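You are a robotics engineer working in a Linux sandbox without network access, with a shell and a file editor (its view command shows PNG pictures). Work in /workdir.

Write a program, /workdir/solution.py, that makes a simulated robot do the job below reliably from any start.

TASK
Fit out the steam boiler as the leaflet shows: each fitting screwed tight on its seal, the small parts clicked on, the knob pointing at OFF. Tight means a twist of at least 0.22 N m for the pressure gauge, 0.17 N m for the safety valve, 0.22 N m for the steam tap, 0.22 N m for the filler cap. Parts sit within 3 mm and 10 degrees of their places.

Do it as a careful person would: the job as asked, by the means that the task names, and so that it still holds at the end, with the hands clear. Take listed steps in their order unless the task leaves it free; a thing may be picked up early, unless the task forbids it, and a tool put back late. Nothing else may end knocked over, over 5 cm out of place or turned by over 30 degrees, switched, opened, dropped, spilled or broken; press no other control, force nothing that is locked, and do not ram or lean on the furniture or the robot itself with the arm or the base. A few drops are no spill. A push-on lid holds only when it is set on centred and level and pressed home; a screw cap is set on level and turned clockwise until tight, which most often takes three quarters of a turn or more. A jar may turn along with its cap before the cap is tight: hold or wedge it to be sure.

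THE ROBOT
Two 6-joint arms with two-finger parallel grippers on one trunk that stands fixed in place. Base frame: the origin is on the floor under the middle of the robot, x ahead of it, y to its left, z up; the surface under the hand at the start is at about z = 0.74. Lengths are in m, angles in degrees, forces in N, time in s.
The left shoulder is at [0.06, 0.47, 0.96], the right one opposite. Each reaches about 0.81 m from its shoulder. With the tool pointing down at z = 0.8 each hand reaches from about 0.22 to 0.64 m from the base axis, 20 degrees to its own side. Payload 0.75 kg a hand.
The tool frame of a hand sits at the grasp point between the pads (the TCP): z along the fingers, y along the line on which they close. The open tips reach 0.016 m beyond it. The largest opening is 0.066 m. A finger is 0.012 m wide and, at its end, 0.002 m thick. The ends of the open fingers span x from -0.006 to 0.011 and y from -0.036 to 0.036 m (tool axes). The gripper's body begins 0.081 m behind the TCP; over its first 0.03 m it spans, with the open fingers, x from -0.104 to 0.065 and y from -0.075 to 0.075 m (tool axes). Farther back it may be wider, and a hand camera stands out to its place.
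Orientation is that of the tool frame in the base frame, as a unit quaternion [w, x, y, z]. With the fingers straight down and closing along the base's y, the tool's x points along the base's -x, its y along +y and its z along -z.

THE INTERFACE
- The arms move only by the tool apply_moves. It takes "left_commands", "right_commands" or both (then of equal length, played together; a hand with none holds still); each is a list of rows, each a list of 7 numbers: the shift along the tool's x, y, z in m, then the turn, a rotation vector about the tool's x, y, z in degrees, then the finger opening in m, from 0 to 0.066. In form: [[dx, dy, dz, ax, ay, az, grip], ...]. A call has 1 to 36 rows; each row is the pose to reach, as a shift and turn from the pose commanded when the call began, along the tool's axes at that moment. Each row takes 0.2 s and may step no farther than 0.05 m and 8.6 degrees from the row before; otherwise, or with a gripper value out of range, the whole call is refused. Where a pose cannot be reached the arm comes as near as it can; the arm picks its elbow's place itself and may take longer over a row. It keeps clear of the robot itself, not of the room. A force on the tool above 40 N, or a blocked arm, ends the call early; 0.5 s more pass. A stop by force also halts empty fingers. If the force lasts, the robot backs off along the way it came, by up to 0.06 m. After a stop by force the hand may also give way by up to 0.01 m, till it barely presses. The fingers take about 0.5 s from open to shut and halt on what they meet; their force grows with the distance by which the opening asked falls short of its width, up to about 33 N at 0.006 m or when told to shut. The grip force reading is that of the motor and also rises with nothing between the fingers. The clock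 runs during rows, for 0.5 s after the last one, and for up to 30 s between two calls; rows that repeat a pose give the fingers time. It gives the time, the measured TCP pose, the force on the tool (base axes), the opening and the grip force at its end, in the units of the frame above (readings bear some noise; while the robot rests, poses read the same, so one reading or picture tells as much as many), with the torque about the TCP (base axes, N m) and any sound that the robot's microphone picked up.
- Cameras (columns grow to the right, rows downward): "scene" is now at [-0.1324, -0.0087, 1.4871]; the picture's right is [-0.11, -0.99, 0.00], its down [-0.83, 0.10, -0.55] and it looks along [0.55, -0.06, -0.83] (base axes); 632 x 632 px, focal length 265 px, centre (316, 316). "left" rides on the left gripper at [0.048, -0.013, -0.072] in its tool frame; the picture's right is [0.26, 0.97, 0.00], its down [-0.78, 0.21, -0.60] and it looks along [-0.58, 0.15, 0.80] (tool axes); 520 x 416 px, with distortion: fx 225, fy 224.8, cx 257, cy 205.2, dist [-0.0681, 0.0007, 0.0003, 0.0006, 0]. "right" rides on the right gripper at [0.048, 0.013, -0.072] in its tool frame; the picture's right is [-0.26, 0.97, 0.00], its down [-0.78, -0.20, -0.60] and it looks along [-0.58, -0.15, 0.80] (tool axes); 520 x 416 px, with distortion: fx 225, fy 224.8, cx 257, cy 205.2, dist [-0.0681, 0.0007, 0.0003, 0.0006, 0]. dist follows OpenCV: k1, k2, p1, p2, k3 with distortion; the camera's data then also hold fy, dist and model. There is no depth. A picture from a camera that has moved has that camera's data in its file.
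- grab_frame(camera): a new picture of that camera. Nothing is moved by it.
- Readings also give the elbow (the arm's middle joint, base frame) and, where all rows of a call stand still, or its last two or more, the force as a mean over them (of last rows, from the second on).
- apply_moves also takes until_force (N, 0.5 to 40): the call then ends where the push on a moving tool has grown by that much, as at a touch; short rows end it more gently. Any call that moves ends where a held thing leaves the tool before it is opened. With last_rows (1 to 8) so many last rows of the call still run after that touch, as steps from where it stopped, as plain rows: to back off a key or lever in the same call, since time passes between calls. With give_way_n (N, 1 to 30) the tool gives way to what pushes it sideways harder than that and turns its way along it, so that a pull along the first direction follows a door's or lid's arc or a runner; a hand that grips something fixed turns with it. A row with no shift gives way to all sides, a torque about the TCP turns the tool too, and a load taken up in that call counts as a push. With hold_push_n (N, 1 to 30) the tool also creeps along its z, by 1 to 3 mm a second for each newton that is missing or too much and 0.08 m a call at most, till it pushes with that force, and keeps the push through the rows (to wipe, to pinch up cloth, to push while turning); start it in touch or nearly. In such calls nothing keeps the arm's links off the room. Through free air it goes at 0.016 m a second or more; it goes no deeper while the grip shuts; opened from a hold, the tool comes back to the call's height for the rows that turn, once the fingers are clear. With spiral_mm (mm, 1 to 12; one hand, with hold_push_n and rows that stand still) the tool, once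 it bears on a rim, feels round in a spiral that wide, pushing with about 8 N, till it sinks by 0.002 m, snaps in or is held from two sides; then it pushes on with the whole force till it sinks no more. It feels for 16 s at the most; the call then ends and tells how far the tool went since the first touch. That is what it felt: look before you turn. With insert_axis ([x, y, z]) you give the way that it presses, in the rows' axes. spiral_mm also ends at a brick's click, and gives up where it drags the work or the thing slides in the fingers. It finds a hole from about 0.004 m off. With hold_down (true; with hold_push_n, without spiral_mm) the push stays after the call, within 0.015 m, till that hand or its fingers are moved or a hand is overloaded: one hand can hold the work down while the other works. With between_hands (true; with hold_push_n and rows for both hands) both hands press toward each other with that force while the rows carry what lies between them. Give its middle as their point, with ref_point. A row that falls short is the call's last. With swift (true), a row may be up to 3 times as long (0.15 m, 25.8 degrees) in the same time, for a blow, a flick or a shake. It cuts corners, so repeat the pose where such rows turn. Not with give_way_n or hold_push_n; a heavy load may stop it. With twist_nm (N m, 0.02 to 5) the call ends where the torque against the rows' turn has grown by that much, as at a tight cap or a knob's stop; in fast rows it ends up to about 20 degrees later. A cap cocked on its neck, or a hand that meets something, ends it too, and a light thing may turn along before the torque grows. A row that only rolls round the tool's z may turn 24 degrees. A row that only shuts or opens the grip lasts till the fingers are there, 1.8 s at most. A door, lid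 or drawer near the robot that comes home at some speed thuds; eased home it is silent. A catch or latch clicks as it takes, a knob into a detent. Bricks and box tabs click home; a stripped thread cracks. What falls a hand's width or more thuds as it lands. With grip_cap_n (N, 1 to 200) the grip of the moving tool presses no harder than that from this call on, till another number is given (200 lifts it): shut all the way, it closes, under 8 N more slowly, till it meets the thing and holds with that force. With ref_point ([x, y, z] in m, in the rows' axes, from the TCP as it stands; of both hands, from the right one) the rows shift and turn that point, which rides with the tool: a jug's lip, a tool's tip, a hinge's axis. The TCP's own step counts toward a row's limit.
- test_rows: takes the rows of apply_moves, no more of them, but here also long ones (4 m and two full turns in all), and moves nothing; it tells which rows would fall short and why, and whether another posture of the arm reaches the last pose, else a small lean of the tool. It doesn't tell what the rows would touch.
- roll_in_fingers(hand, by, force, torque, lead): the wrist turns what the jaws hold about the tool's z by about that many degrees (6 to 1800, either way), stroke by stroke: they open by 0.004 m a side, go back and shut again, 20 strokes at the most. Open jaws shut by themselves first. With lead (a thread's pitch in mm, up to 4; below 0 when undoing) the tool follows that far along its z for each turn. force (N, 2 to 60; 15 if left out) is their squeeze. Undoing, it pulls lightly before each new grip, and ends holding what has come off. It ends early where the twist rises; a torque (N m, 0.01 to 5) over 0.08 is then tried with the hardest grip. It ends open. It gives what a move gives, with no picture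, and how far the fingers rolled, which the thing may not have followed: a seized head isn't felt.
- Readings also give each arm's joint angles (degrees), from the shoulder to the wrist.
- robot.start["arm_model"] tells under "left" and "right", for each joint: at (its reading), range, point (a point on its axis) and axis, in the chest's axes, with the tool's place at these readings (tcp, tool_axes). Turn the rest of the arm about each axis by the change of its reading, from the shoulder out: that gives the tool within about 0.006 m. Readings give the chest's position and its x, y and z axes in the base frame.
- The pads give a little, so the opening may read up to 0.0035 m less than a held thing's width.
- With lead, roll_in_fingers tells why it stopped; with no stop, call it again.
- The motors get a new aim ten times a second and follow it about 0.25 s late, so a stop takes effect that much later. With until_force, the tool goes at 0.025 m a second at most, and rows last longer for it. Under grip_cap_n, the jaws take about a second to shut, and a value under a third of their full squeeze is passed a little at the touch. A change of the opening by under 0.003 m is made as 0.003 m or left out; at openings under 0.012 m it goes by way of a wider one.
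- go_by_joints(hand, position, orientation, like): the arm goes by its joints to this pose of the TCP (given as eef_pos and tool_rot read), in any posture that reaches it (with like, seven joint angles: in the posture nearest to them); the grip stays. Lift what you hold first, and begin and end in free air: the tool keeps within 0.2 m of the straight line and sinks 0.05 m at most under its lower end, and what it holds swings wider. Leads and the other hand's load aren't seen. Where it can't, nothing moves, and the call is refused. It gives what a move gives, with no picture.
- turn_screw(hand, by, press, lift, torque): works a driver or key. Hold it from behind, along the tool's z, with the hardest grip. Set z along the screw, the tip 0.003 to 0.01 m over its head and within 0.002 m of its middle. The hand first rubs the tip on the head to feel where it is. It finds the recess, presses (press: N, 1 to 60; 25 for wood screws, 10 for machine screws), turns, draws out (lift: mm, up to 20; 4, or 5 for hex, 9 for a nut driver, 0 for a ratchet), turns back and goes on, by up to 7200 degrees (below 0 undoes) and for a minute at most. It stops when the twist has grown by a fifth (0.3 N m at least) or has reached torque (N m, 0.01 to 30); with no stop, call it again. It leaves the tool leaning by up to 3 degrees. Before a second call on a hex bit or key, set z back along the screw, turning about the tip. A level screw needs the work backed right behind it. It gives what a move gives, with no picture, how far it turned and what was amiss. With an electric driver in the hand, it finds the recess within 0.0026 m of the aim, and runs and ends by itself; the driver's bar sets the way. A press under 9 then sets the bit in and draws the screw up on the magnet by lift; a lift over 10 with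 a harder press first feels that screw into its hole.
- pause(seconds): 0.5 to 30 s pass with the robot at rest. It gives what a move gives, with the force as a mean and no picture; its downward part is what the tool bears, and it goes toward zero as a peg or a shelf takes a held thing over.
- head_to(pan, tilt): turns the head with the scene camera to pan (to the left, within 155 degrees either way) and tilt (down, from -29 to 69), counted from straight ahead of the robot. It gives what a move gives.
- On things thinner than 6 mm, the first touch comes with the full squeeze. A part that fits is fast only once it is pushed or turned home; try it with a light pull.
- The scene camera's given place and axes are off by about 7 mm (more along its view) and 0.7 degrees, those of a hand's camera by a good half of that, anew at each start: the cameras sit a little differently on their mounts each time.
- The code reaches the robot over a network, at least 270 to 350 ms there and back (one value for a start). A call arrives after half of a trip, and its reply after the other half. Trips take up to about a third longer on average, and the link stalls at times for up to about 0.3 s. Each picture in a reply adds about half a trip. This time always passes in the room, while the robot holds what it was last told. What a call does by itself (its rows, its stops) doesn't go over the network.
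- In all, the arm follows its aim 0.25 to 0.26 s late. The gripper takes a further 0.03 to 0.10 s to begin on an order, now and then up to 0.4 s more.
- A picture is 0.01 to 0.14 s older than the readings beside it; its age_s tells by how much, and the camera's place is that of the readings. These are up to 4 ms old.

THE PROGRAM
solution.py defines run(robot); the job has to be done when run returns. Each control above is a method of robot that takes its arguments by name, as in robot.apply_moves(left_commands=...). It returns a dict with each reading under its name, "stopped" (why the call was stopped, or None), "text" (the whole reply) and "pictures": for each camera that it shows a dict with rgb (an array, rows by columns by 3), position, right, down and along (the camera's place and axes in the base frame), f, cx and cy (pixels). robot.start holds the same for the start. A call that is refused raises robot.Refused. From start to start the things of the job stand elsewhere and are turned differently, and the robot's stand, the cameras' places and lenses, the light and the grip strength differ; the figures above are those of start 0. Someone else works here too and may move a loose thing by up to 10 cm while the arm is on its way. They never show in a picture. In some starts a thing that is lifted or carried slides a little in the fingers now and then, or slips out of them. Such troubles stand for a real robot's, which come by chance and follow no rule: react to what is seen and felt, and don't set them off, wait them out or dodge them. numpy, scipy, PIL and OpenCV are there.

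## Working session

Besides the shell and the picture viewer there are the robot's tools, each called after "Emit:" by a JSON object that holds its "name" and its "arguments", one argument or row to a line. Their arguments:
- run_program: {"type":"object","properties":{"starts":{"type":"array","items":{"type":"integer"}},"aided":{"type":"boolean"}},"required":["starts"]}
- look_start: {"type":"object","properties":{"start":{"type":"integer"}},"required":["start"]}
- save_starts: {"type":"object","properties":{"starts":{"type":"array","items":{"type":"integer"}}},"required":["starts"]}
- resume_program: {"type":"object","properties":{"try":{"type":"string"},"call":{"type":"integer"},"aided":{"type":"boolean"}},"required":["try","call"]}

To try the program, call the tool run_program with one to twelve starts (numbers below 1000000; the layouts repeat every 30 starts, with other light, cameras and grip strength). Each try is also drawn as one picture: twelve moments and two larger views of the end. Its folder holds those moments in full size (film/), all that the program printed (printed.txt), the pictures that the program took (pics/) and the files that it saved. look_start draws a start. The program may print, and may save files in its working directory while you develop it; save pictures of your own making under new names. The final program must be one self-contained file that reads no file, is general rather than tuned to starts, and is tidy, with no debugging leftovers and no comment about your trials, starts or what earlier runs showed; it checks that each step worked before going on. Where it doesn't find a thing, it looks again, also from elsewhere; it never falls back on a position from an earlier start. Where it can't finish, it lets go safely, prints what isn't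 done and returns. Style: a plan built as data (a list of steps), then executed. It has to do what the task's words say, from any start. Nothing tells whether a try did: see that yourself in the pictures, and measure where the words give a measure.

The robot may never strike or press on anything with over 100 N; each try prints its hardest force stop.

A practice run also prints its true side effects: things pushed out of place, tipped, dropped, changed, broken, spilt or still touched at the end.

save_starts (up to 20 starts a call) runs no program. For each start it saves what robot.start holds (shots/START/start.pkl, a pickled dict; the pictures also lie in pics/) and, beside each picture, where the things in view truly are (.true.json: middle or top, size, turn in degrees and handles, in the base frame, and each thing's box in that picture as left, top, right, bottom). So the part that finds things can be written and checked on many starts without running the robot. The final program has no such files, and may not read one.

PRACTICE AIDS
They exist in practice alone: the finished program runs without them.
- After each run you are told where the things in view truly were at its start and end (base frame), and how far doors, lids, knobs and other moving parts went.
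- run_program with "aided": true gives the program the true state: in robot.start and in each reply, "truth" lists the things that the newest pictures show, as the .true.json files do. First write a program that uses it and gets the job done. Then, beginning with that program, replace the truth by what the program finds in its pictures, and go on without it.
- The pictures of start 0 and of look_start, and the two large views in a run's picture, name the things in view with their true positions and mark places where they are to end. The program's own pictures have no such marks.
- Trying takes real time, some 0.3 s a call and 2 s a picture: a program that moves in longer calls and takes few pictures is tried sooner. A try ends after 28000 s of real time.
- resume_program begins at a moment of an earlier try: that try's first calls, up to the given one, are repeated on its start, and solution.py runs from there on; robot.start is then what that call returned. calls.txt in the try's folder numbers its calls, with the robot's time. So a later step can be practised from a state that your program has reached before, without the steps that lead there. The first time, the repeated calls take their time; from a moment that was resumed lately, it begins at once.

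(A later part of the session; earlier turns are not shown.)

```bash
cd /workdir; cat src/g_world.py src/h_moves.py
```

```text
# ---------------------------------------------------------------------------- what is known of the scene

# The unknowns of the calibration, with their usual sizes: for each arm its joint offsets, its camera's
# mount and its footing; then the height and tilt of the robot's stand, and the boiler's shift and turn.
ARM_DOUBT = [1.0, 0.6, 0.6, 3.0, 2.0, 3.5] + [3.5 * MM] * 3 + [0.35] * 3 + [1.5 * MM] * 3 + [0.15] * 2
DOUBT = np.diag(ARM_DOUBT * 2 + [2 * MM, 0.3, 0.3, 0.012, 0.012, 1.2]) ** 2
OWN = {'left': slice(0, 17), 'right': slice(17, 34)}
CELL = 0.004
FAINT, LIKELY, SURE = 0.26, 0.38, 0.72
GRID = np.stack(np.meshgrid(np.arange(0.235, 0.83, CELL), np.arange(-0.66, 0.66, CELL), indexing='ij'), -1)


def from_above(side, point, tilt=0.0, azimuth=0.0, roll=0.0):
    """A tool pose pointing down at a point, leaning outward from the shoulder or by an azimuth from that."""
    outward = heading(np.asarray(point) - SHOULDER[side])
    return shift(*np.moveaxis(point, -1, 0)) @ rot('z', outward + azimuth) @ rot('y', 180 - tilt) @ rot('z', roll)


def on_peg(thing, T):
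    return thing.name in PEG_SEATS and abs(T[2, 3] - TABLE - PEG_SEATS[thing.name][2, 3]) < 0.006


class World:
    """The arms' true joint angles, the boiler's place and the things' places, all worked out from pictures."""

    def __init__(self, robot):
        self.robot = robot
        self.arms = {}
        self.arms.update({side: Arm(robot, side, self.arms) for side in SIDES})
        self.things = make_things()
        self.rng = np.random.default_rng(0)
        self.errors, self.doubt = np.zeros(len(DOUBT)), DOUBT
        self.first_views, self.last_views = {}, {}
        self.boiler_guess = self.leaflet = None

    # The calibration

    def mount(self, side, errors):
        return nudge(nominal_mount(side), errors[..., OWN[side]][..., 6:12])

    def stand(self, side, errors):
        zero = 0 * errors[..., :1]
        footing = nudge(np.eye(4), np.concatenate([errors[..., OWN[side]][..., 12:], zero], -1), SHOULDER[side])
        whole = np.concatenate([zero, zero, errors[..., 34:37], zero], -1)
        return nudge(np.eye(4), whole, np.array([0.45, 0, TABLE])) @ footing

    def camera(self, view, errors=None):
        errors = self.errors if errors is None else errors
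        tool = forward(view.side, view.read + errors[..., OWN[view.side]][..., :6])
        return self.stand(view.side, errors) @ tool @ self.mount(view.side, errors)

    def boiler_at(self, errors):
        return shift(errors[..., 37], errors[..., 38]) @ self.boiler_guess @ rot('z', errors[..., 39])

    @property
    def boiler(self):
        return self.boiler_at(self.errors)

    def adopt(self, errors, doubt):
        self.errors, self.doubt = errors, doubt
        for side, arm in self.arms.items():
            arm.offset, arm.mount, arm.stand = errors[OWN[side]][:6], self.mount(side, errors), self.stand(side, errors)

    def calibrate(self, targets, search_with=(), least=0.25):
        """Updates the calibration from (view, shape, place, others), if the pictures bear the fit out."""
        targets = [(view, shape, lambda x, place=place: place(self.errors + x), others)
                   for view, shape, place, others in targets]
        start, reaches = None, (3, 2, 2)
        if search_with:
            backdrops = [Backdrop(view, others) for view, _, _, others in targets]
            seeds = self.rng.multivariate_normal(0 * self.errors, 0.6 * self.doubt, 500)
            start, _ = search(lambda x: np.mean([backdrop.overlap(shape, target[2](x)) for backdrop, target, shapes
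                                                 in zip(backdrops, targets, search_with) for shape in shapes], 0),
                              0.3 * self.doubt, seeds, rounds=10)
            reaches = (9, 7, 5, 4, 3, 2, 2)
        x, doubt, outlines = fit(targets, self.doubt, start, reaches)
        trusted = bool(agreement(outlines) > least and sum(outline.support for outline in outlines) > 40)
        if trusted:
            self.adopt(self.errors + x, doubt)
        return trusted

    def finger_targets(self, view):
        return [(view, finger, lambda errors, s=s: inverse(self.mount(view.side, errors)) @ shift(y=s * view.width / 2),
                 self.hand_bodies(view)[2:]) for finger, s in zip(FINGER, (1, -1))]

    def boiler_target(self, view):
        others = [body for body in self.bodies(view) if body[0] is not BOILER]
        return view, BOILER, lambda errors: inverse(self.camera(view, errors)) @ self.boiler_at(errors), others

    def calibrate_mount(self, view):
        """Fits the camera's mount to the open fingers in its picture."""
        self.first_views[view.side] = view
        self.calibrate(self.finger_targets(view), [[finger] for finger in FINGER])

    def calibrate_on_boiler(self, view, searching=False):
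        view.shows_boiler = self.calibrate([self.boiler_target(view)], [[BOILER, BOILER_MARKS]] * searching)
        return view.shows_boiler

    def calibrate_afresh(self, views):
        """Solves for the whole calibration from all these views at once."""
        targets = [self.boiler_target(view) for view in views if view.shows_boiler]
        targets += [target for view in views for target in self.finger_targets(view)]
        errors, doubt, _ = fit(targets, DOUBT, self.errors, (4, 3, 2, 2))
        self.adopt(errors, doubt)

    def find_fixtures(self, picture):
        """A first place for the boiler, and the leaflet's, from a picture of the head camera."""
        view = View(picture)
        back = inverse(pose(picture['position'], np.array([picture['right'], picture['down'], picture['along']]).T))
        backdrop = Backdrop(view, [])

        def place(x, height):
            return shift(x[..., 0], x[..., 1], height + x[..., 2]) @ rot('z', x[..., 3])

        def locate(shapes, xs, ys, height, turn_doubt):
            seeds = np.array([(x, y, 0, 0) for x in xs for y in ys])
            doubt = np.diag([0.008, 0.008, 0.005, turn_doubt]) ** 2
            x, score = search(lambda x: np.mean([backdrop.overlap(shape, back @ place(x, height))
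                                                 for shape in shapes], 0), doubt, seeds)
            x += fit([(view, shapes[0], lambda dx: back @ place(x + dx, height), [])], doubt)[0]
            return place(x * [1, 1, 0, 1], height), score

        across = np.arange(-0.2, 0.21, 0.012)
        boiler, score = locate([BOILER, BOILER_MARKS], np.arange(0.36, 0.61, 0.012), across, TABLE + BOILER_HEIGHT, 1)
        self.boiler_guess = pose(boiler[:3, 3])
        self.leaflet = locate([LEAFLET], np.arange(0.64, 0.79, 0.02), across[::2], TABLE, 4)[0]
        return score > 0.25

    # What stands where

    def placed(self, without=()):
        held = [arm.held for arm in self.arms.values()]
        return [thing for thing in self.things.values()
                if thing.T is not None and thing not in without and thing not in held]

    def bulks(self, without=()):
        bulks = ROOM_BULKS + [LEAFLET_BULK.moved(self.leaflet)] + [bulk.moved(self.boiler) for bulk in BOILER_BULKS]
        return bulks + [bulk.moved(thing.T) for thing in self.placed(without) for bulk in thing.bulks]

    def hand_bodies(self, view, without=()):
        back = inverse(self.arms[view.side].mount)
        load = [] if view.held is None or view.held in without else [(view.held.shape, back @ view.in_hand)]
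        return [(shape, back @ shift(y=s * view.width / 2)) for pair in (FINGER, KNUCKLE)
                for shape, s in zip(pair, (1, -1))] + load

    def bodies(self, view, without=()):
        """All known bodies in the frame of a view's camera."""
        back = inverse(self.camera(view))
        standing = [(shape, self.boiler) for shape in (BOILER, BOILER_FOOT, OFF_TABLE)] + [(LEAFLET, self.leaflet)]
        standing += [(thing.shape, thing.T) for thing in self.placed(without)]
        return self.hand_bodies(view, without) + [(shape, back @ T) for shape, T in standing]

    def floor(self, xy):
        """The height of what a thing would rest on at these places."""
        supports = [bulk.moved(self.boiler) for bulk in BOILER_BULKS]
        supports += [bulk.moved(thing.T) for thing in self.placed() if thing.colour == WOOD for bulk in thing.bulks]
        height = np.full(xy.shape[:-1], TABLE)
        for bulk in supports:
            inside = bulk.distance(np.concatenate([xy, np.full(height.shape + (1,), bulk.T[2, 3])], -1)) < 0
            height = np.maximum(height, inside * (bulk.T[2, 3] + bulk.half[2]))
        return height

    # Looking

    def view_of(self, arm, picture):
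        view = View(picture)
        view.side, view.read, view.width = arm.side, arm.read, arm.width
        view.held, view.in_hand, view.window = arm.held, arm.in_hand, None
        self.last_views[arm.side] = view
        return view

    def look(self, arm):
        return self.view_of(arm, self.robot.grab_frame(camera=arm.side)['pictures'][arm.side])

    def sharpness(self, view, camera, points, distance):
        """From 0 to 1, how well a view from that pose would show each point, past the open or loaded fingers."""
        view = self.first_views[view.side] if view.held is None else view
        if view.window is None:
            clear = np.isinf(Backdrop(view, self.hand_bodies(view)).distance)
            view.window = cv2.erode(clear.astype(np.uint8), np.ones((7, 7) if view.held is None else (3, 3))) > 0
        local = apply(inverse(camera), points)
        pixels, far = view.project(local), norm(local, axis=1)
        shows = view.contains(pixels, 20) & (local[:, 2] > 0.6 * far) & view.window[view.cells(pixels, 4)]
        rays = unit(points - camera[:3, 3])
        for solid, T in ((BOILER_BOX, self.boiler), (LEAFLET.solids[0], self.leaflet)):
            shows &= solid.hit(apply(inverse(T), camera[:3, 3]), rays @ T[:3, :3]) > far
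        return shows * np.minimum(1, (distance / far) ** 2) * ramp(-rays[:, 2], 0.2, 0.65)

    def coverage(self, views, points, distance):
        return sum(self.sharpness(view, self.camera(view), points, distance) for view in views)

    def balls(self, arm):
        balls = hand_balls(max(arm.grip, arm.width))
        return balls if arm.held is None else np.vstack([balls, arm.held.surface(arm.in_hand) + [0, 0, 0, 0.002]])

    def vantage(self, arm, points, worth, distance, bulks, unlike=()):
        """How much of what is worth seeing a hand's camera can show, and from which joint angles;
        postures like those of the given views count less."""
        count, uniform = 2000, self.rng.uniform
        back = uniform(0.7, 1.25, count) * distance - 0.075
        tools = from_above(arm.side, points[self.rng.choice(len(points), count, p=worth / worth.sum())],
                           uniform(0, 55, count), uniform(-130, 130, count), uniform(-180, 180, count)) \
            @ shift(uniform(-0.05, 0.4, count) * back - 0.01, 0, -back)
        q = arm.joints_for(tools)
        usable = np.flatnonzero((slack(q) > 2) & (tools[:, 1, 3] * SIGN[arm.side] > -0.15))[:250]
        if len(usable):
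            usable = usable[clearance(tools[usable], self.balls(arm), bulks) > 0.022][:110]
        like = (self.first_views if arm.held is None else self.last_views)[arm.side]
        gains = np.array([worth @ self.sharpness(like, tools[i] @ arm.mount, points, distance) for i in usable])
        gains /= 1 + np.abs(q[usable] - arm.q).max(1) / 700
        for view in unlike:
            gains *= ramp(norm((q[usable] - view.read) * [2, 1.5, 1.5, 1, 1, 0.7], axis=1), 10, 130)
        return (gains.max(), q[usable[gains.argmax()]]) if len(gains) else (0.0, None)

    # Finding things

    def refine(self, thing, T, views, doubt, shape=None, reaches=(6, 5, 4, 3, 2, 2)):
        """The pose near T at which the thing's outline lies on the pictures' edges, and how well it does."""
        shape, centre = shape or thing.shape, thing.middle
        scenes = [(view, inverse(self.camera(view)), self.bodies(view, [thing])) for view in views]
        x, _, outlines = fit([(view, shape, lambda x, back=back: back @ vary(T, centre, x), others)
                              for view, back, others in scenes], np.diag(doubt) ** 2, reaches=reaches)
        return vary(T, centre, x), outlines

    def best_spin(self, thing, T, views, shape):
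        """T turned about its axis to where a spout, a mark or a corner shows."""
        spins = T @ rot('z', np.arange(0, thing.period or 1, 90 if thing.colour == WOOD else 15))
        lowest = np.array([thing.lowest(spin) for spin in spins])
        spins = spins[lowest > lowest.max() - 0.003]
        scenes = [(view, inverse(self.camera(view)), self.bodies(view, [thing])) for view in views]
        return T if len(spins) == 1 else max(spins, key=lambda spin: sum(
            Outline(view, shape, back @ spin, others, 3).support for view, back, others in scenes))

    def uneven(self, thing, T):
        under = apply(T, thing.middle)[:2] + thing.shape.radius * np.vstack([(0, 0), rot('z', AZIMUTHS)[:, :2, 0]])
        return thing.colour != WOOD and not on_peg(thing, T) and np.ptp(self.floor(under)) > 0.003

    def rest_doubt(self, thing, T, spread, swing):
        """How far a resting thing may be from T, in the order of vary(); on level ground its tilt is known."""
        uneven, lying = self.uneven(thing, T), abs(T[2, 2]) < 0.8
        tipping = 4 if uneven else 2 if lying else 0.3
        return np.array([spread, spread, (4 if uneven else 2) * MM, tipping, tipping, swing if lying else 0.1, 10])

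    def grounded(self, thing, T, rest):
        """T on the peg that it is close to, or else at the height of a resting pose if the ground is even."""
        board = self.things['seal board']
        if thing.name in PEG_SEATS and board.T is not None and norm(gap(board.T @ PEG_SEATS[thing.name], T)[:3]) < 0.012:
            return board.T @ PEG_SEATS[thing.name]
        return T if self.uneven(thing, T) else above(T, apply(rest, thing.middle)[2] - apply(T, thing.middle)[2])

    def sightings(self, thing, backdrops):
        """The places where most views show a patch of the thing's colour."""
        height = thing.resting(thing.tilts[0], 0, 0, 0)
        height = apply(height, thing.shape.skin[0][thing.shape.skin[2] == thing.colour])[:, 2].mean()
        points = np.dstack([GRID, self.floor(GRID) + height])
        seen = weight = 0
        for backdrop in backdrops:
            local = apply(inverse(self.camera(backdrop.view)), points)
            shows, likeness = backdrop.evidence(local, thing.colour)
            shows = shows / (norm(local, axis=-1) ** 2 + 0.05) * 0.1
            seen, weight = seen + shows * likeness, weight + shows
        size = 0.4 * thing.shape.radius / CELL
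        near, wide = (cv2.GaussianBlur(seen / (weight + 0.15), (0, 0), size * k) for k in (1, 2.5))
        response = near - 0.7 * wide
        peaks = (response == cv2.dilate(response, np.ones((2 * int(2 * size) + 3,) * 2))) & (response > 0.06)
        return GRID[peaks][np.argsort(-response[peaks])[:4]]

    def try_at(self, thing, T, backdrops):
        """The merit of the best pose for the thing resting about as at T, and that pose."""
        shape, tilt = thing.whole, angle_between(T[:3, 2], UP)
        probes = apply(T, shape.centre) + 0.6 * shape.radius * np.vstack([np.eye(3), -np.eye(3)[:2]])
        shown = [self.coverage([backdrop.view], probes, 0.1).mean() for backdrop in backdrops]
        backdrops = [backdrops[i] for i in np.argsort(shown)[::-1][:3] if shown[i] > 0.15 * max(shown)]
        if not backdrops:
            return 0.0, None
        views, lying = [backdrop.view for backdrop in backdrops], 20 < tilt < 160
        backs = [inverse(self.camera(view)) for view in views]

        def overlap(poses):
            return np.mean([backdrop.overlap(shape, back @ poses) for backdrop, back in zip(backdrops, backs)], 0)

        yaws, spins = range(0, 360 if lying else 1, 20), range(0, thing.period or 1, 90 if lying else 15)
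        seeds = np.array([(0, 0, 0, 0, 0, yaw, spin) for yaw in yaws for spin in spins], float)
        doubt = self.rest_doubt(thing, T, 0.002 + 0.12 * shape.radius, 12)
        x, score = search(lambda x: overlap(vary(T, thing.middle, x)), np.diag(doubt) ** 2, seeds)
        best = (0.0, None)
        for flip in (0, 180)[:1 + lying]:
            if score > 0.1 and best[0] < SURE:
                found, _ = self.refine(thing, vary(T, thing.middle, x + flip * np.eye(7)[5]), views, doubt, shape, (6, 4))
                found = self.best_spin(thing, found, views, shape)
                found, outlines = self.refine(thing, found, views, doubt, shape, (4, 3, 2))
                merit = agreement(outlines) + 0.3 * overlap(found[None])[0] - 0.1 * (abs(tilt - thing.tilts[0]) > 20)
                best = max(best, (merit, self.grounded(thing, found, T)), key=lambda claim: claim[0])
        return best

    def claim(self, thing, backdrops):
        """The merit of the thing's likeliest pose in these views, and that pose."""
        places, board = self.sightings(thing, backdrops), self.things['seal board']
        starts = thing.haunts + [thing.resting(tilt, *xy, self.floor(xy)) for tilt in thing.tilts for xy in places]
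        if thing.name in PEG_SEATS and board.T is not None:
            starts.insert(0, board.T @ PEG_SEATS[thing.name])
        best = (0.0, None)
        for T in starts:
            if best[0] < SURE:
                best = max(best, self.try_at(thing, T, backdrops), key=lambda found: found[0])
        return best

    def identify(self, views):
        """Places the things that are not yet placed: the wooden ones in turn, then whichever shows best."""
        missing = [thing for thing in self.things.values() if thing.T is None]
        for group in [[t] for t in missing if t.colour == WOOD] + [[t for t in missing if t.colour != WOOD]]:
            claims = {}
            while group:
                if len(claims) < len(group):
                    backdrops = [Backdrop(view, self.bodies(view)) for view in views]
                    claims.update({thing: self.claim(thing, backdrops) for thing in group if thing not in claims})
                winner = max(group, key=lambda thing: claims[thing][0])
                if claims[winner][0] < LIKELY:
                    break
                winner.T = claims.pop(winner)[1]
                group.remove(winner)
                claims = {thing: (merit, T) for thing, (merit, T) in claims.items() if T is None or norm(
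                    apply(T, thing.middle) - winner.centre) > 0.7 * (thing.shape.radius + winner.shape.radius)}

    def review(self, views):
        """Places anew whatever these views show not to be where it was, and what is missing."""
        gone = {}
        for thing in self.placed():
            if not thing.fitted and self.coverage(views, thing.centre[None], 0.2)[0] > 0.9:
                backdrops = [Backdrop(view, self.bodies(view, [thing])) for view in views]
                if self.try_at(thing, thing.T, backdrops)[0] < LIKELY:
                    gone[thing], thing.T = thing.T, None
        self.identify(views)
        for thing, T in gone.items():
            thing.T = T if thing.T is None else thing.T


# ---------------------------------------------------------------------------- getting about and looking round

TABLE_CLUTTER = slab((230, 900), (-700, 700), (740, 815))
BOILER_CLUTTER = slab((-90, 100), (-148, 148), (0, 45))
SURVEY_POINTS = GRID[::7, ::7].reshape(-1, 2)


class Mover(World):
    """Moves one arm at a time, while the other waits aside."""

    def rest_posture(self, side):
        return solve(side, from_above(side, [0.30, 0.42 * SIGN[side], 1.06]))

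    def go(self, arm, q, bulks=None):
        """Takes an arm to these joint angles by a free way."""
        for other in self.arms.values():
            if other is not arm and np.abs(other.q - self.rest_posture(other.side))[:3].max() > 12:
                self.travel(other, self.rest_posture(other.side), bulks)
        self.travel(arm, q, bulks)

    def travel(self, arm, q, bulks):
        bulks = self.bulks() if bulks is None else bulks
        if not arm.in_step:
            arm.jump(arm.q)
        for margin in (0.028, 0.015, 0.006):
            path = route(arm, arm.q, q, self.balls(arm), bulks, margin)
            if path is not None:
                break
        else:
            raise Trouble(f'no free way for the {arm.side} arm')
        arm.insist(arm.follow(path[1:], pace=0.9 if margin > 0.02 and not arm.cradling else 0.5))

    def sweep(self, arm, points, worth, views, distance, most, bulks):
        """Takes pictures of those points that the views so far show least, while that pays."""
        arm.grip = WIDE if arm.held is None else arm.grip
        for _ in range(most if worth.any() else 0):
            wanted = worth * 0.3 ** self.coverage(views, points, distance)
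            gain, q = self.vantage(arm, points, wanted, distance, bulks)
            if gain < 0.02 * worth.sum():
                return
            self.go(arm, q, bulks)
            views.append(self.look(arm))
            self.calibrate_on_boiler(views[-1])

    def field(self, side):
        """Points just over the table and the boiler, and how far each is this arm's to look at."""
        points = np.c_[SURVEY_POINTS, self.floor(SURVEY_POINTS) + 0.015]
        open_ = (norm(points - SHOULDER[side], axis=1) < 0.8) & (LEAFLET_BULK.moved(self.leaflet).distance(points) > 0.02)
        return points, open_ * ramp(points[:, 1] * SIGN[side], -0.08, 0.02) * ramp(np.abs(points[:, 1]), 0.7, 0.55)

    def survey(self):
        """Calibrates both arms on the boiler and finds what lies on the table."""
        views = [self.view_of(arm, self.robot.start['pictures'][side]) for side, arm in self.arms.items()]
        for view in views:
            self.calibrate_mount(view)
        for side, arm in self.arms.items():
            arm.jump(self.rest_posture(side))
        if not self.find_fixtures(self.robot.grab_frame(camera='scene')['pictures']['scene']):
            raise Trouble('the boiler is not in sight')
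        for view in views:
            self.calibrate_on_boiler(view, searching=True)
        for side, arm in self.arms.items():
            own = [view for view in views if view.side == side and view.shows_boiler]
            for distance in (0.3, 0.24, 0.22, 0.2, 0.2, 0.24, 0.24):
                if len(own) < 5:
                    marks, bulks = apply(self.boiler, BOILER_MARKS.centres), self.bulks() + [TABLE_CLUTTER]
                    self.go(arm, self.vantage(arm, marks + 0.005 * UP, np.ones(len(marks)), distance, bulks, own)[1], bulks)
                    views.append(self.look(arm))
                    own += [views[-1]] * self.calibrate_on_boiler(views[-1], searching=len(own) < 4)
            if len(own) < 4:
                raise Trouble(f'the {side} camera cannot make out the boiler')
            points, worth = self.field(side)
            self.sweep(arm, points, worth * (points[:, 2] < 0.8), views, 0.3, 7, bulks)
        self.calibrate_afresh(views)
        self.identify(views)
        for arm in list(self.arms.values())[::-1] * 2:
            if any(thing.T is None for thing in self.things.values()):
                points, worth = self.field(arm.side)
                self.sweep(arm, points, worth * (points[:, 2] < 0.8), views, 0.2, 4, self.bulks() + [TABLE_CLUTTER])
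                self.identify(views)

    def find(self, thing, places, views=()):
        """Looks for a thing in the given views, then in new ones: round the places where it may be, and farther and
        farther off."""
        bulks, views = self.bulks() + [TABLE_CLUTTER, BOILER_CLUTTER.moved(self.boiler)], list(views)
        thing.T = None
        if views:
            self.identify(views)
        arms = sorted(self.arms.values(), key=lambda arm: norm(places[-1] - SHOULDER[arm.side]))
        for radius, distance, most in ((0.06, 0.19, 3), (0.15, 0.22, 3), (0.3, 0.26, 4), (2, 0.26, 7), (2, 0.2, 8)):
            for arm in arms:
                if thing.T is not None:
                    return
                points, worth = self.field(arm.side)
                off, count = norm(points[:, None, :2] - np.array(places)[:, :2], axis=2).min(1), len(views)
                self.sweep(arm, points, worth * (off < radius), views, distance, most, bulks)
                if len(views) > count:
                    self.review(views)
        if thing.T is None:
            raise Hopeless(f'the {thing.name} is nowhere to be seen')
```

```bash
cd /workdir; cat src/i_grasps.py src/j_hands.py
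```

```text
# ---------------------------------------------------------------------------- choosing how to take a thing

HOVER = 0.04
DESCENT = list(shift(z=np.array([0, 0.015, HOVER])))
REGRASP_COST = 2.0
TAKEABLE = 4.0
SHOVE = 0.035
ATTITUDES = np.array([(tilt, azimuth, roll) for tilt in range(0, 66, 8) for roll in range(0, 360, 20)
                      for azimuth in range(-60, 61, 15 if tilt else 360)], float).T
Grasp = namedtuple('Grasp', 'arm hold tool point index')
Pusher = namedtuple('Pusher', 'arm width end load')
Shove = namedtuple('Shove', 'cost pusher tool way', defaults=[None] * 3)


def awkwardness(arm, tools, width, bulks, moves=DESCENT):
    """The cost of each tool pose, with these moves from it; infinite where there is no reach or no room."""
    cost = (angle_between(tools[:, :3, 2], -UP) / 60) ** 2
    cost[cost > 1.4] = np.inf
    spare, room = np.full(len(tools), 99.0), np.full(len(tools), 1.0)
    q = arm.joints_for(tools)
    cost += ramp(q[:, 2], 70, 40) ** 2 + ramp(q[:, 4], 35, 15) ** 2
    for move in moves:
        open_ = np.isfinite(cost)
        spare[open_] = np.minimum(spare[open_], slack(arm.joints_for(move @ tools[open_])))
        cost[spare < 0] = np.inf
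    for move in moves:
        open_ = np.isfinite(cost)
        if open_.any():
            room[open_] = np.minimum(room[open_], clearance(move @ tools[open_], hand_balls(width), bulks))
        cost[room < 1.5 * MM] = np.inf
    return cost + ramp(spare, 16, 0) ** 2 + 2 * ramp(room, 9 * MM, 0) ** 2


def pusher(arm, rake=None, in_hand=None):
    """A hand's shut fingertips, or the top end of a part that it holds by the foot."""
    if rake is None:
        return Pusher(arm, 0, TIP - 4 * MM * UP, hand_balls(0)[:12])
    return Pusher(arm, rake.holds[-1].width, apply(in_hand, (rake.height - 3 * MM) * UP), rake.surface(in_hand))


class Planner(Mover):
    """Chooses the arm, the grasp, and any shove or stop on the table by which a thing gets to its place."""

    def grasp_costs(self, holds, T, bulks, play=0.005, dropping=False):
        """The cost of each grasp on a thing at pose T, by arm, hold, lean and azimuth."""
        costs = np.full((2, len(holds), len(LEANS), len(AZIMUTHS)), np.inf, np.float32)
        for i, arm in enumerate(self.arms.values()):
            for j, hold in enumerate(holds):
                tools = above(T, max(0, MM - hold.low) * dropping) @ hold.tools[hold.fits.any(1)]
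                costs[i, j, hold.fits.any(1)] = awkwardness(arm, tools.reshape(-1, 4, 4), hold.opening(play),
                                                            bulks).reshape(tools.shape[:2]) + 0.3 * j
        return costs

    def grasp_at(self, holds, index):
        side, kind, lean, azimuth = index
        hold = holds[kind]
        return Grasp(self.arms[SIDES[side]], hold, hold.tools[lean, azimuth], hold.points[lean], tuple(index))

    def best_grasp(self, hold, T, bulks, across):
        """The easiest grasp without play; its fingers close square to a level direction, if one is given."""
        costs = self.grasp_costs([hold], T, bulks, 0) + 5 * ((T @ hold.tools)[..., :3, 1] @ across) ** 2
        if np.isinf(costs.min()):
            raise Trouble('there is no room for a hand')
        return self.grasp_at([hold], np.unravel_index(costs.argmin(), costs.shape))

    def by_spin(self, thing, T, spins, bulks, dropping=False):
        """The poses that T gives at these steps of spin, and what each grasp costs there."""
        costs = self.grasp_costs(thing.holds, T, bulks, 0.004, dropping)
        return [(T @ rot('z', AZIMUTHS[k]), np.roll(costs, -k, -1)) for k in spins]

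    def free_spots(self, thing, bulks):
        """Free places on the table: one between the arms and one in front of each."""
        points = np.c_[GRID[8::3, ::3].reshape(-1, 2), np.full(GRID[8::3, ::3].size // 2, TABLE + 0.01)]
        inland = -TABLE_TOP.moved(self.boiler).distance(points) - 0.015
        room = np.min([inland] + [bulk.distance(points) for bulk in bulks], 0) - thing.shape.radius
        crowding = np.where(room > 0.006, 0.08 * ramp(room, 0.05, 0), np.inf)
        far = [norm(points - SHOULDER[side], axis=1) for side in SIDES]
        wishes = [np.maximum(*far)] + [norm(points[:, :2] - (0.42, 0.33 * SIGN[side]), axis=1) / 3 for side in SIDES]
        return [points[np.argmin(wish + crowding), :2] for wish in wishes]

    def stops(self, thing, bulks, dropping, tilts=None):
        """The poses in which the thing could be set down on its way, with the grasps' costs."""
        found = []
        for x, y in self.free_spots(thing, bulks):
            for tilt in tilts or thing.tilts:
                T = thing.resting(tilt, 0, 0, TABLE)
                spins = [k for k, spin in enumerate(AZIMUTHS) if thing.lowest(T @ rot('z', spin)) > TABLE - 2 * MM]
                for yaw in [0] if tilt == 0 else range(0, 360 * (tilt < 160), 30):
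                    found += self.by_spin(thing, shift(x, y) @ rot('z', yaw) @ T, spins, bulks, dropping)
        return found

    def taking_costs(self, thing, T, bulks):
        fits = np.array([hold.fits & (hold.low > 0 or on_peg(thing, T)) for hold in thing.holds])
        return np.where(fits, self.grasp_costs(thing.holds, T, bulks), np.inf)

    def plan_transfer(self, thing, goals, bulks):
        """The first carry of the cheapest way to one of the goals: its cost, the grasp, the pose to set the
        thing at, and whether that is a goal."""
        taking = self.taking_costs(thing, thing.T, bulks)
        own = np.where([hold.fits for hold in thing.holds], 0, np.inf).astype(np.float32)
        places, onward = goals, 2 * np.array([cost for _, cost in goals]) + own
        for side, kind, lean, _ in thing.tried:
            onward[:, side, kind, max(lean - 1, 0):lean + 2] += 1.5
        if (taking + onward).min() > REGRASP_COST + 1:
            stops = self.stops(thing, bulks, False)
            places, retaking = goals + stops, np.array([cost for _, cost in stops]) + own
            setting = np.array([cost for _, cost in self.stops(thing, bulks, True)]) + own \
                if thing.name in PEG_SEATS else retaking
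            for _ in range(2):
                rest = (retaking + onward.min(0)).min((1, 2, 3, 4), keepdims=True)
                onward = np.vstack([onward[:len(goals)], setting + rest + REGRASP_COST])
        total = taking + onward
        place, *index = np.unravel_index(total.argmin(), total.shape)
        return total.min(), self.grasp_at(thing.holds, index), places[place][0], place < len(goals)

    def escapes(self, thing, bulks):
        """The straight ways along which a thing could slide to where it can be taken: cost, direction and length."""
        points, edge, found = thing.surface(above(thing.T, 3 * MM))[:, :3], TABLE_TOP.moved(self.boiler), []
        least = min(0, *(bulk.distance(points).min() for bulk in bulks)) - MM
        for way in rot('z', AZIMUTHS)[:, :3, 0]:
            for length in np.arange(0.02, 0.2, 0.02):
                swept = points + way * np.array([length, length - 0.01])[:, None, None]
                if min(bulk.distance(swept).min() for bulk in bulks) < least or edge.distance(swept).max() > -0.015:
                    break
                cost = self.taking_costs(thing, pose(way * length) @ thing.T, bulks).min()
                if cost < TAKEABLE - 0.4:
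                    found.append((length / SHOVE + cost / 2, way, length))
                    break
        return sorted(found, key=lambda escape: escape[0])

    def shove_at(self, pusher, thing, T, way, bulks, bound=np.inf):
        """The easiest shove along a way for a thing at pose T: low down and with room to spare, if that can be."""
        own, heights = [bulk.moved(T) for bulk in thing.bulks], thing.surface(T)[:, 2]
        moves, balls = np.array(DESCENT + [pose(way * SHOVE)]), np.vstack([pusher.load, hand_balls(pusher.width)])
        best = Shove(bound)
        for rise in np.arange(0, max(np.ptp(heights) - 0.014, MM), 0.005):
            line = np.r_[apply(T, thing.shape.centre)[:2], heights.min() + 0.011 + rise] - np.outer(range(80), way * MM)
            room = np.min([bulk.distance(line + lift * UP) for bulk in own for lift in (0, 0.01, 0.02)], 0)
            for standoff, handicap in ((0.018, 70 * rise), (0.012, 70 * rise + 0.5)):
                if handicap > best.cost or room[0] > -MM:
                    break
                tools = from_above(pusher.arm.side, line[np.argmax(room > standoff)], *ATTITUDES) @ pose(-pusher.end)
                costs = awkwardness(pusher.arm, tools, pusher.width, bulks, moves) + handicap
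                for i in np.argsort(costs)[:min(60, np.sum(costs < best.cost))]:
                    path = moves @ tools[i]
                    if min(clearance(path[:-1], balls, own).min(), clearance(path, pusher.load, bulks).min()) > 2 * MM:
                        best = Shove(costs[i], pusher, tools[i], way)
                        break
        return best if best.pusher else Shove(np.inf)

    def plan_shove(self, pusher, thing, escapes, bulks):
        """The first shove along the cheapest escape that this pusher can see through."""
        best = Shove(np.inf)
        for cost, way, length in escapes:
            first = self.shove_at(pusher, thing, thing.T, way, bulks, 2 * (best.cost - cost))
            last = pose(way * (length - 0.025)) @ thing.T
            if first.pusher and (length < 0.05 or self.shove_at(pusher, thing, last, way, bulks).pusher):
                best = first._replace(cost=cost + first.cost / 2)
        return best

    def rake_costs(self, rake, thing, escapes, bulks):
        """For each grasp on the rake, the cost of shoving the thing clear with it."""
        hold, costs = rake.holds[-1], np.full((2, len(rake.holds), len(LEANS), len(AZIMUTHS)), np.inf, np.float32)
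        for i, arm in enumerate(self.arms.values()):
            for lean in np.flatnonzero(hold.fits.any(1)):
                costs[i, -1, lean] = self.plan_shove(pusher(arm, rake, inverse(hold.tools[lean, 0])), thing, escapes, bulks).cost
        return costs - min(costs.min(), 99)


# ---------------------------------------------------------------------------- taking and setting down


def unspun(T, like):
    """T turned about its own axis to be as near as it can to another pose."""
    return T @ rot('z', heading(T[:3, :3].T @ like[:3, 0]))


def on_boiler(site, height):
    """The pose, in the boiler's frame, of an upright thing on a site with its lower end that high (mm)."""
    return shift(*np.array([*SITES[site], height]) * MM)


class Handler(Planner):
    """Takes things, carries them and sets them down, looking before and after."""

    def set_grip(self, arm, width, force=200):
        arm.grip = width
        arm.command([arm.aim], wait=1, grip_cap_n=force)

    def shut(self, arm, thing, hold, force):
        self.set_grip(arm, 0, force)
        if abs(arm.width + 0.0015 - hold.width) > 0.004:
            raise Trouble(f'the fingers missed the {thing.name}')

    def slide(self, arm, T, pace=0.3):
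        arm.insist(arm.slide(T, pace=pace))

    def rise(self, arm, height=HOVER, pace=0.3):
        self.slide(arm, arm.tool_at(lifted(arm, arm.q, height)), pace)

    def hover(self, arm, T, opening):
        """Brings an empty hand to just above a tool pose."""
        arm.grip = arm.spread = opening
        self.go(arm, arm.joints_for(above(T, HOVER)))

    def merit(self, thing, T, view, outlines):
        """How well a fit is borne out by edges and colours."""
        backdrop = Backdrop(view, self.bodies(view, [thing]))
        return agreement(outlines) + 0.3 * backdrop.overlap(thing.shape, (inverse(self.camera(view)) @ T)[None])[0]

    def refit(self, thing, T, views, doubt):
        """Fits a thing that is close to T, whichever way its spout or its mark points."""
        T, outlines = self.refine(thing, T, views, doubt, reaches=(8, 6, 4, 3, 2, 2))
        if thing.period == 360:
            return self.refine(thing, self.best_spin(thing, T, views, thing.shape), views, doubt, reaches=(4, 2))
        return T, outlines

    def confirm(self, thing, views):
        """Refits a resting thing to close views of it."""
        doubt = self.rest_doubt(thing, thing.T, 0.003, 4) * [1, 1, 1, 1.5, 1.5, 1, 1]
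        T, outlines = self.refit(thing, thing.T, views, doubt)
        merit = self.merit(thing, T, views[-1], outlines)
        if merit < 0.5:
            wider = self.try_at(thing, thing.T, [Backdrop(view, self.bodies(view, [thing])) for view in views])
            merit, T = wider if wider[0] > merit + 0.05 else (merit, T)
        self.report('confirm', thing, T, views, outlines, merit)
        if merit < FAINT:
            raise Trouble(f'the {thing.name} is not where it was')
        thing.T = T

    def take(self, thing, grasp):
        arm, hold, planned, views = grasp.arm, grasp.hold, thing.T, []
        self.hover(arm, planned @ grasp.tool, hold.opening(0.007))
        for height in (0.016, 0.008):
            views.append(self.look(arm))
            self.confirm(thing, views)
            target = (unspun(thing.T, planned) if hold.any_spin else thing.T) @ grasp.tool
            if norm(gap(target, planned @ grasp.tool)[3:]) > 35:
                raise Trouble(f'the {thing.name} lies otherwise than it seemed')
            self.slide(arm, above(target, height), 0.1)
        arm.home_in(target, grasp.point, 0.8 * MM)
        if hold.loose:
            self.set_grip(arm, hold.width + 0.004)
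            self.set_grip(arm, hold.width - 0.6 * MM * (thing.misses % 4))
            if arm.width > hold.width + 0.004:
                raise Trouble(f'the fingers met something beside the {thing.name}')
        else:
            self.shut(arm, thing, hold, thing.squeeze)
        in_hand = inverse(arm.tool) @ thing.T
        off_centre = (apply(in_hand, hold.middle) - apply(inverse(grasp.tool), hold.middle))[1]
        arm.held, arm.grasp, arm.in_hand = thing, grasp, shift(y=-off_centre) @ in_hand
        self.rise(arm, pace=0.08 if hold.loose else 0.12)
        self.check_hand(arm, self.look(arm))

    def check_hand(self, arm, view):
        """Measures how the held thing sits between the fingers."""
        thing, back, guess, pivot = arm.held, inverse(arm.mount), arm.in_hand, arm.grasp.hold.middle
        doubt = np.array([2 * MM, 0.5 * MM, 2 * MM, 1.5, 5, 1.5, 4])
        target = (view, thing.shape, lambda x: back @ vary(guess, pivot, x), self.bodies(view, [thing]))
        x, _, outlines = fit([target], np.diag(doubt) ** 2, reaches=(9, 7, 5, 3, 2, 2))
        T = arm.tool @ vary(guess, pivot, x)
        merit = self.merit(thing, T, view, outlines)
        self.report('hand', thing, T, [view], outlines, merit)
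        if merit < (0.5 if arm.cradling else 0.15):
            raise Trouble(f'the {thing.name} is not seen in the hand')
        arm.in_hand = view.in_hand = vary(guess, pivot, x)

    def let_go(self, arm):
        thing = arm.held
        thing.T, arm.held = arm.tool @ arm.in_hand, None
        self.set_grip(arm, arm.grasp.hold.opening(0.004), thing.squeeze)
        self.rise(arm)

    def set_down(self, arm, place, looking=True):
        """Sets the held thing on the table."""
        thing, drop = arm.held, max(-0.5 * MM, MM - arm.grasp.hold.low)
        self.go(arm, arm.joints_for(above(place @ inverse(arm.in_hand), HOVER)))
        if looking:
            self.check_hand(arm, self.look(arm))
        target = above(place @ inverse(arm.in_hand), drop)
        self.slide(arm, above(target, 0.01), 0.15)
        arm.sink(target, apply(arm.in_hand, thing.middle))
        self.let_go(arm)
        thing.T = place
        if looking:
            self.confirm(thing, [self.look(arm)])

    def bring(self, thing, goals):
        """Gets a thing into a hand that suits one of the goals, which are poses with the costs of the grasps there;
        returns that arm and that pose."""
        self.dislodge(thing)
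        for _ in range(5):
            cost, grasp, place, final = self.plan_transfer(thing, goals, self.bulks([thing]))
            self.report_plan(thing, cost, grasp, place, final)
            if np.isinf(cost):
                raise Trouble(f'no hand can bring the {thing.name} to its place')
            self.take(thing, grasp)
            if final:
                return grasp.arm, place
            self.set_down(grasp.arm, place)
        raise Trouble(f'the {thing.name} does not come to lie well')

    def move_aside(self, thing):
        self.dislodge(thing)
        self.set_down(*self.bring(thing, self.stops(thing, self.bulks(), True, thing.tilts[:1])))

    def takeable(self, thing):
        return thing.T is not None and not thing.fitted \
            and self.taking_costs(thing, thing.T, self.bulks([thing])).min() < TAKEABLE

    def shove(self, thing, shove):
        arm, planned, end = shove.pusher.arm, thing.centre, shove.pusher.end
        arm.grip = 0
        self.go(arm, arm.joints_for(above(shove.tool, HOVER)))
        view = self.look(arm)
        if arm.held is not None:
            self.check_hand(arm, view)
            end = pusher(arm, arm.held, arm.in_hand).end
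        with suppress(Trouble):  # the pusher may hide the thing
            self.confirm(thing, [view])
        start = pose((thing.centre - planned) * [1, 1, 0]) @ shove.tool @ pose(shove.pusher.end - end)
        self.slide(arm, above(start, 0.015), 0.1)
        arm.sink(start, end)
        self.report_shove(thing, shove, start, end)
        self.slide(arm, pose(shove.way * SHOVE) @ start, 0.05)
        self.report_shove(thing, shove, pose(shove.way * SHOVE) @ start, end)
        self.slide(arm, pose(shove.way * (SHOVE - 0.01) + UP * HOVER) @ start, 0.15)
        self.find(thing, [thing.centre + shove.way * (SHOVE - 0.01)], [self.look(arm)])

    def dislodge(self, thing):
        """Shoves a thing that no hand can take till one can: with the fingertips, or else with a long part as a rake.
        Parts that are in the way of that are moved aside."""
        shoves = 0
        while not self.takeable(thing):
            bulks, shoves = self.bulks([thing]), shoves + 1
            escapes = self.escapes(thing, bulks)
            shove = min((self.plan_shove(pusher(arm, arm.held, arm.in_hand), thing, escapes, bulks)
                         for arm in self.arms.values()), key=lambda shove: shove.cost)
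            self.report_escape(thing, escapes, shove)
            if shove.pusher and shoves < 16:
                self.shove(thing, shove)
            elif self.taking_costs(thing, thing.T, bulks).min() < np.inf:
                break
            elif shoves >= 16 or not self.get_help(thing, escapes):
                raise Trouble(f'no hand can get at the {thing.name}')
        if shoves:
            self.clear_hands()

    def get_help(self, thing, escapes):
        """Takes a rake with which the thing can be shoved, or else moves its nearest neighbour aside."""
        self.clear_hands()
        for rake in (self.things[name] for name in RAKES):
            if self.takeable(rake):
                goals = [(rake.T, self.rake_costs(rake, thing, escapes, self.bulks([thing, rake])))]
                if self.plan_transfer(rake, goals, self.bulks([rake]))[0] < np.inf:
                    return self.bring(rake, goals)
        for other in sorted(self.placed([thing]), key=lambda other: norm(other.centre - thing.centre)):
            if norm(other.centre - thing.centre) < 0.2 and other.holds and not on_peg(other, other.T) and self.takeable(other):
                self.move_aside(other)
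                return True
        return False

    def clear_hands(self):
        """Gets the hands empty and up in free air; returns the places where what they held may be."""
        places = []
        for arm in self.arms.values():
            thing, low = arm.held, arm.tool[2, 3] < 0.98
            if low or thing is not None:
                arm.relax()
            if thing is not None:
                places.append(apply(arm.tool @ arm.in_hand, thing.middle))
                arm.held = thing if arm.width > 0.002 else None
            if arm.held is None and arm.grip < arm.spread:
                self.set_grip(arm, arm.spread)
            if low and not arm.slide(arm.tool_at(lifted(arm, arm.q, HOVER)), pace=0.12):
                arm.relax()
                arm.held = None
                self.set_grip(arm, arm.spread)
                self.rise(arm, pace=0.12)
            if arm.held is not None:
                cost, place = min(((costs[arm.grasp.index], T) for T, costs in self.stops(thing, self.bulks(), True)),
                                  key=lambda stop: stop[0])
                self.set_down(arm, place if np.isfinite(cost) else thing.T, looking=False)
                places.append(thing.centre)
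            if arm.tool[2, 3] < 0.96:
                self.travel(arm, lifted(arm, arm.q, 0.08), None)
        return places

    def boiler_seen(self, view, site):
        """The boiler's pose as this one view shows it, which holds for small moves of that arm."""
        guess, back, centre = self.boiler, inverse(self.camera(view)), np.r_[SITES[site], 0] * MM
        doubt, others = np.diag([1.5 * MM] * 3 + [0.5] * 3 + [0.01]) ** 2, self.boiler_target(view)[3]

        def place(x):
            return back @ vary(guess, centre, x)

        x = fit([(view, BOILER_MARKS, place, others + [(BOILER_CASE, back @ guess)])], doubt, reaches=(7, 5, 3, 2))[0]
        x, _, outlines = fit([(view, BOILER, place, others)], doubt, x, (2, 2))
        self.report('boiler', None, x, [view], outlines, 0)
        return vary(guess, centre, x)

    def line_up(self, arm, site, rest, entry, within=0.6 * MM):
        """Brings the held thing over a site, its lower end just above the entry; returns the tool pose at which
        it would rest there in a pose given in the boiler's frame."""
        clear = entry - arm.held.lowest(rest)
        self.go(arm, arm.joints_for(above(self.boiler @ rest @ inverse(arm.in_hand), clear + 0.03)))
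        for tries in range(4):
            for height, across in ((0.012, 3 * MM), (0.002, within)):
                view = self.look(arm)
                self.check_hand(arm, view)
                target = self.boiler_seen(view, site) @ rest @ inverse(arm.in_hand)
                if clearance(target, hand_balls(arm.width), self.bulks())[0] < -3 * MM or slack(arm.joints_for(target)) < -6:
                    raise Trouble(f'the {arm.held.name} sits badly in the hand')
                arm.home_in(above(target, clear + height), arm.in_hand[:3, 3], across)
            if norm(arm.error(target, arm.in_hand[:3, 3])[:2]) < within * (1.3 + 0.5 * tries):
                return target
            self.rise(arm, 0.022)
        raise Trouble(f'the {arm.held.name} does not come into line')

    def inspect(self, arm, thing, site):
        """Looks for a thing at each height at which it may be on its site; returns its pose from that site."""
        view = self.look(arm)
        seen = self.boiler_seen(view, site) @ inverse(self.boiler)
        doubt, best = np.array([0.8 * MM, 0.8 * MM, 2.5 * MM, 4, 4, 0.1, 8]), (0.0, None, None)
        for start in sorted(thing.haunts, key=lambda T: abs(T[2, 3] - thing.T[2, 3])):
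            if best[0] < SURE:
                T, outlines = self.refit(thing, seen @ unspun(start, thing.T), [view], doubt)
                best = max(best, (self.merit(thing, T, view, outlines), T, outlines), key=lambda found: found[0])
        merit, T, outlines = best
        self.report('inspect', thing, T, [view], outlines, merit)
        if merit < FAINT:
            raise Trouble(f'the {thing.name} is not seen on its site')
        thing.T = inverse(seen) @ T
        return inverse(self.boiler @ on_boiler(site, 0)) @ thing.T
```

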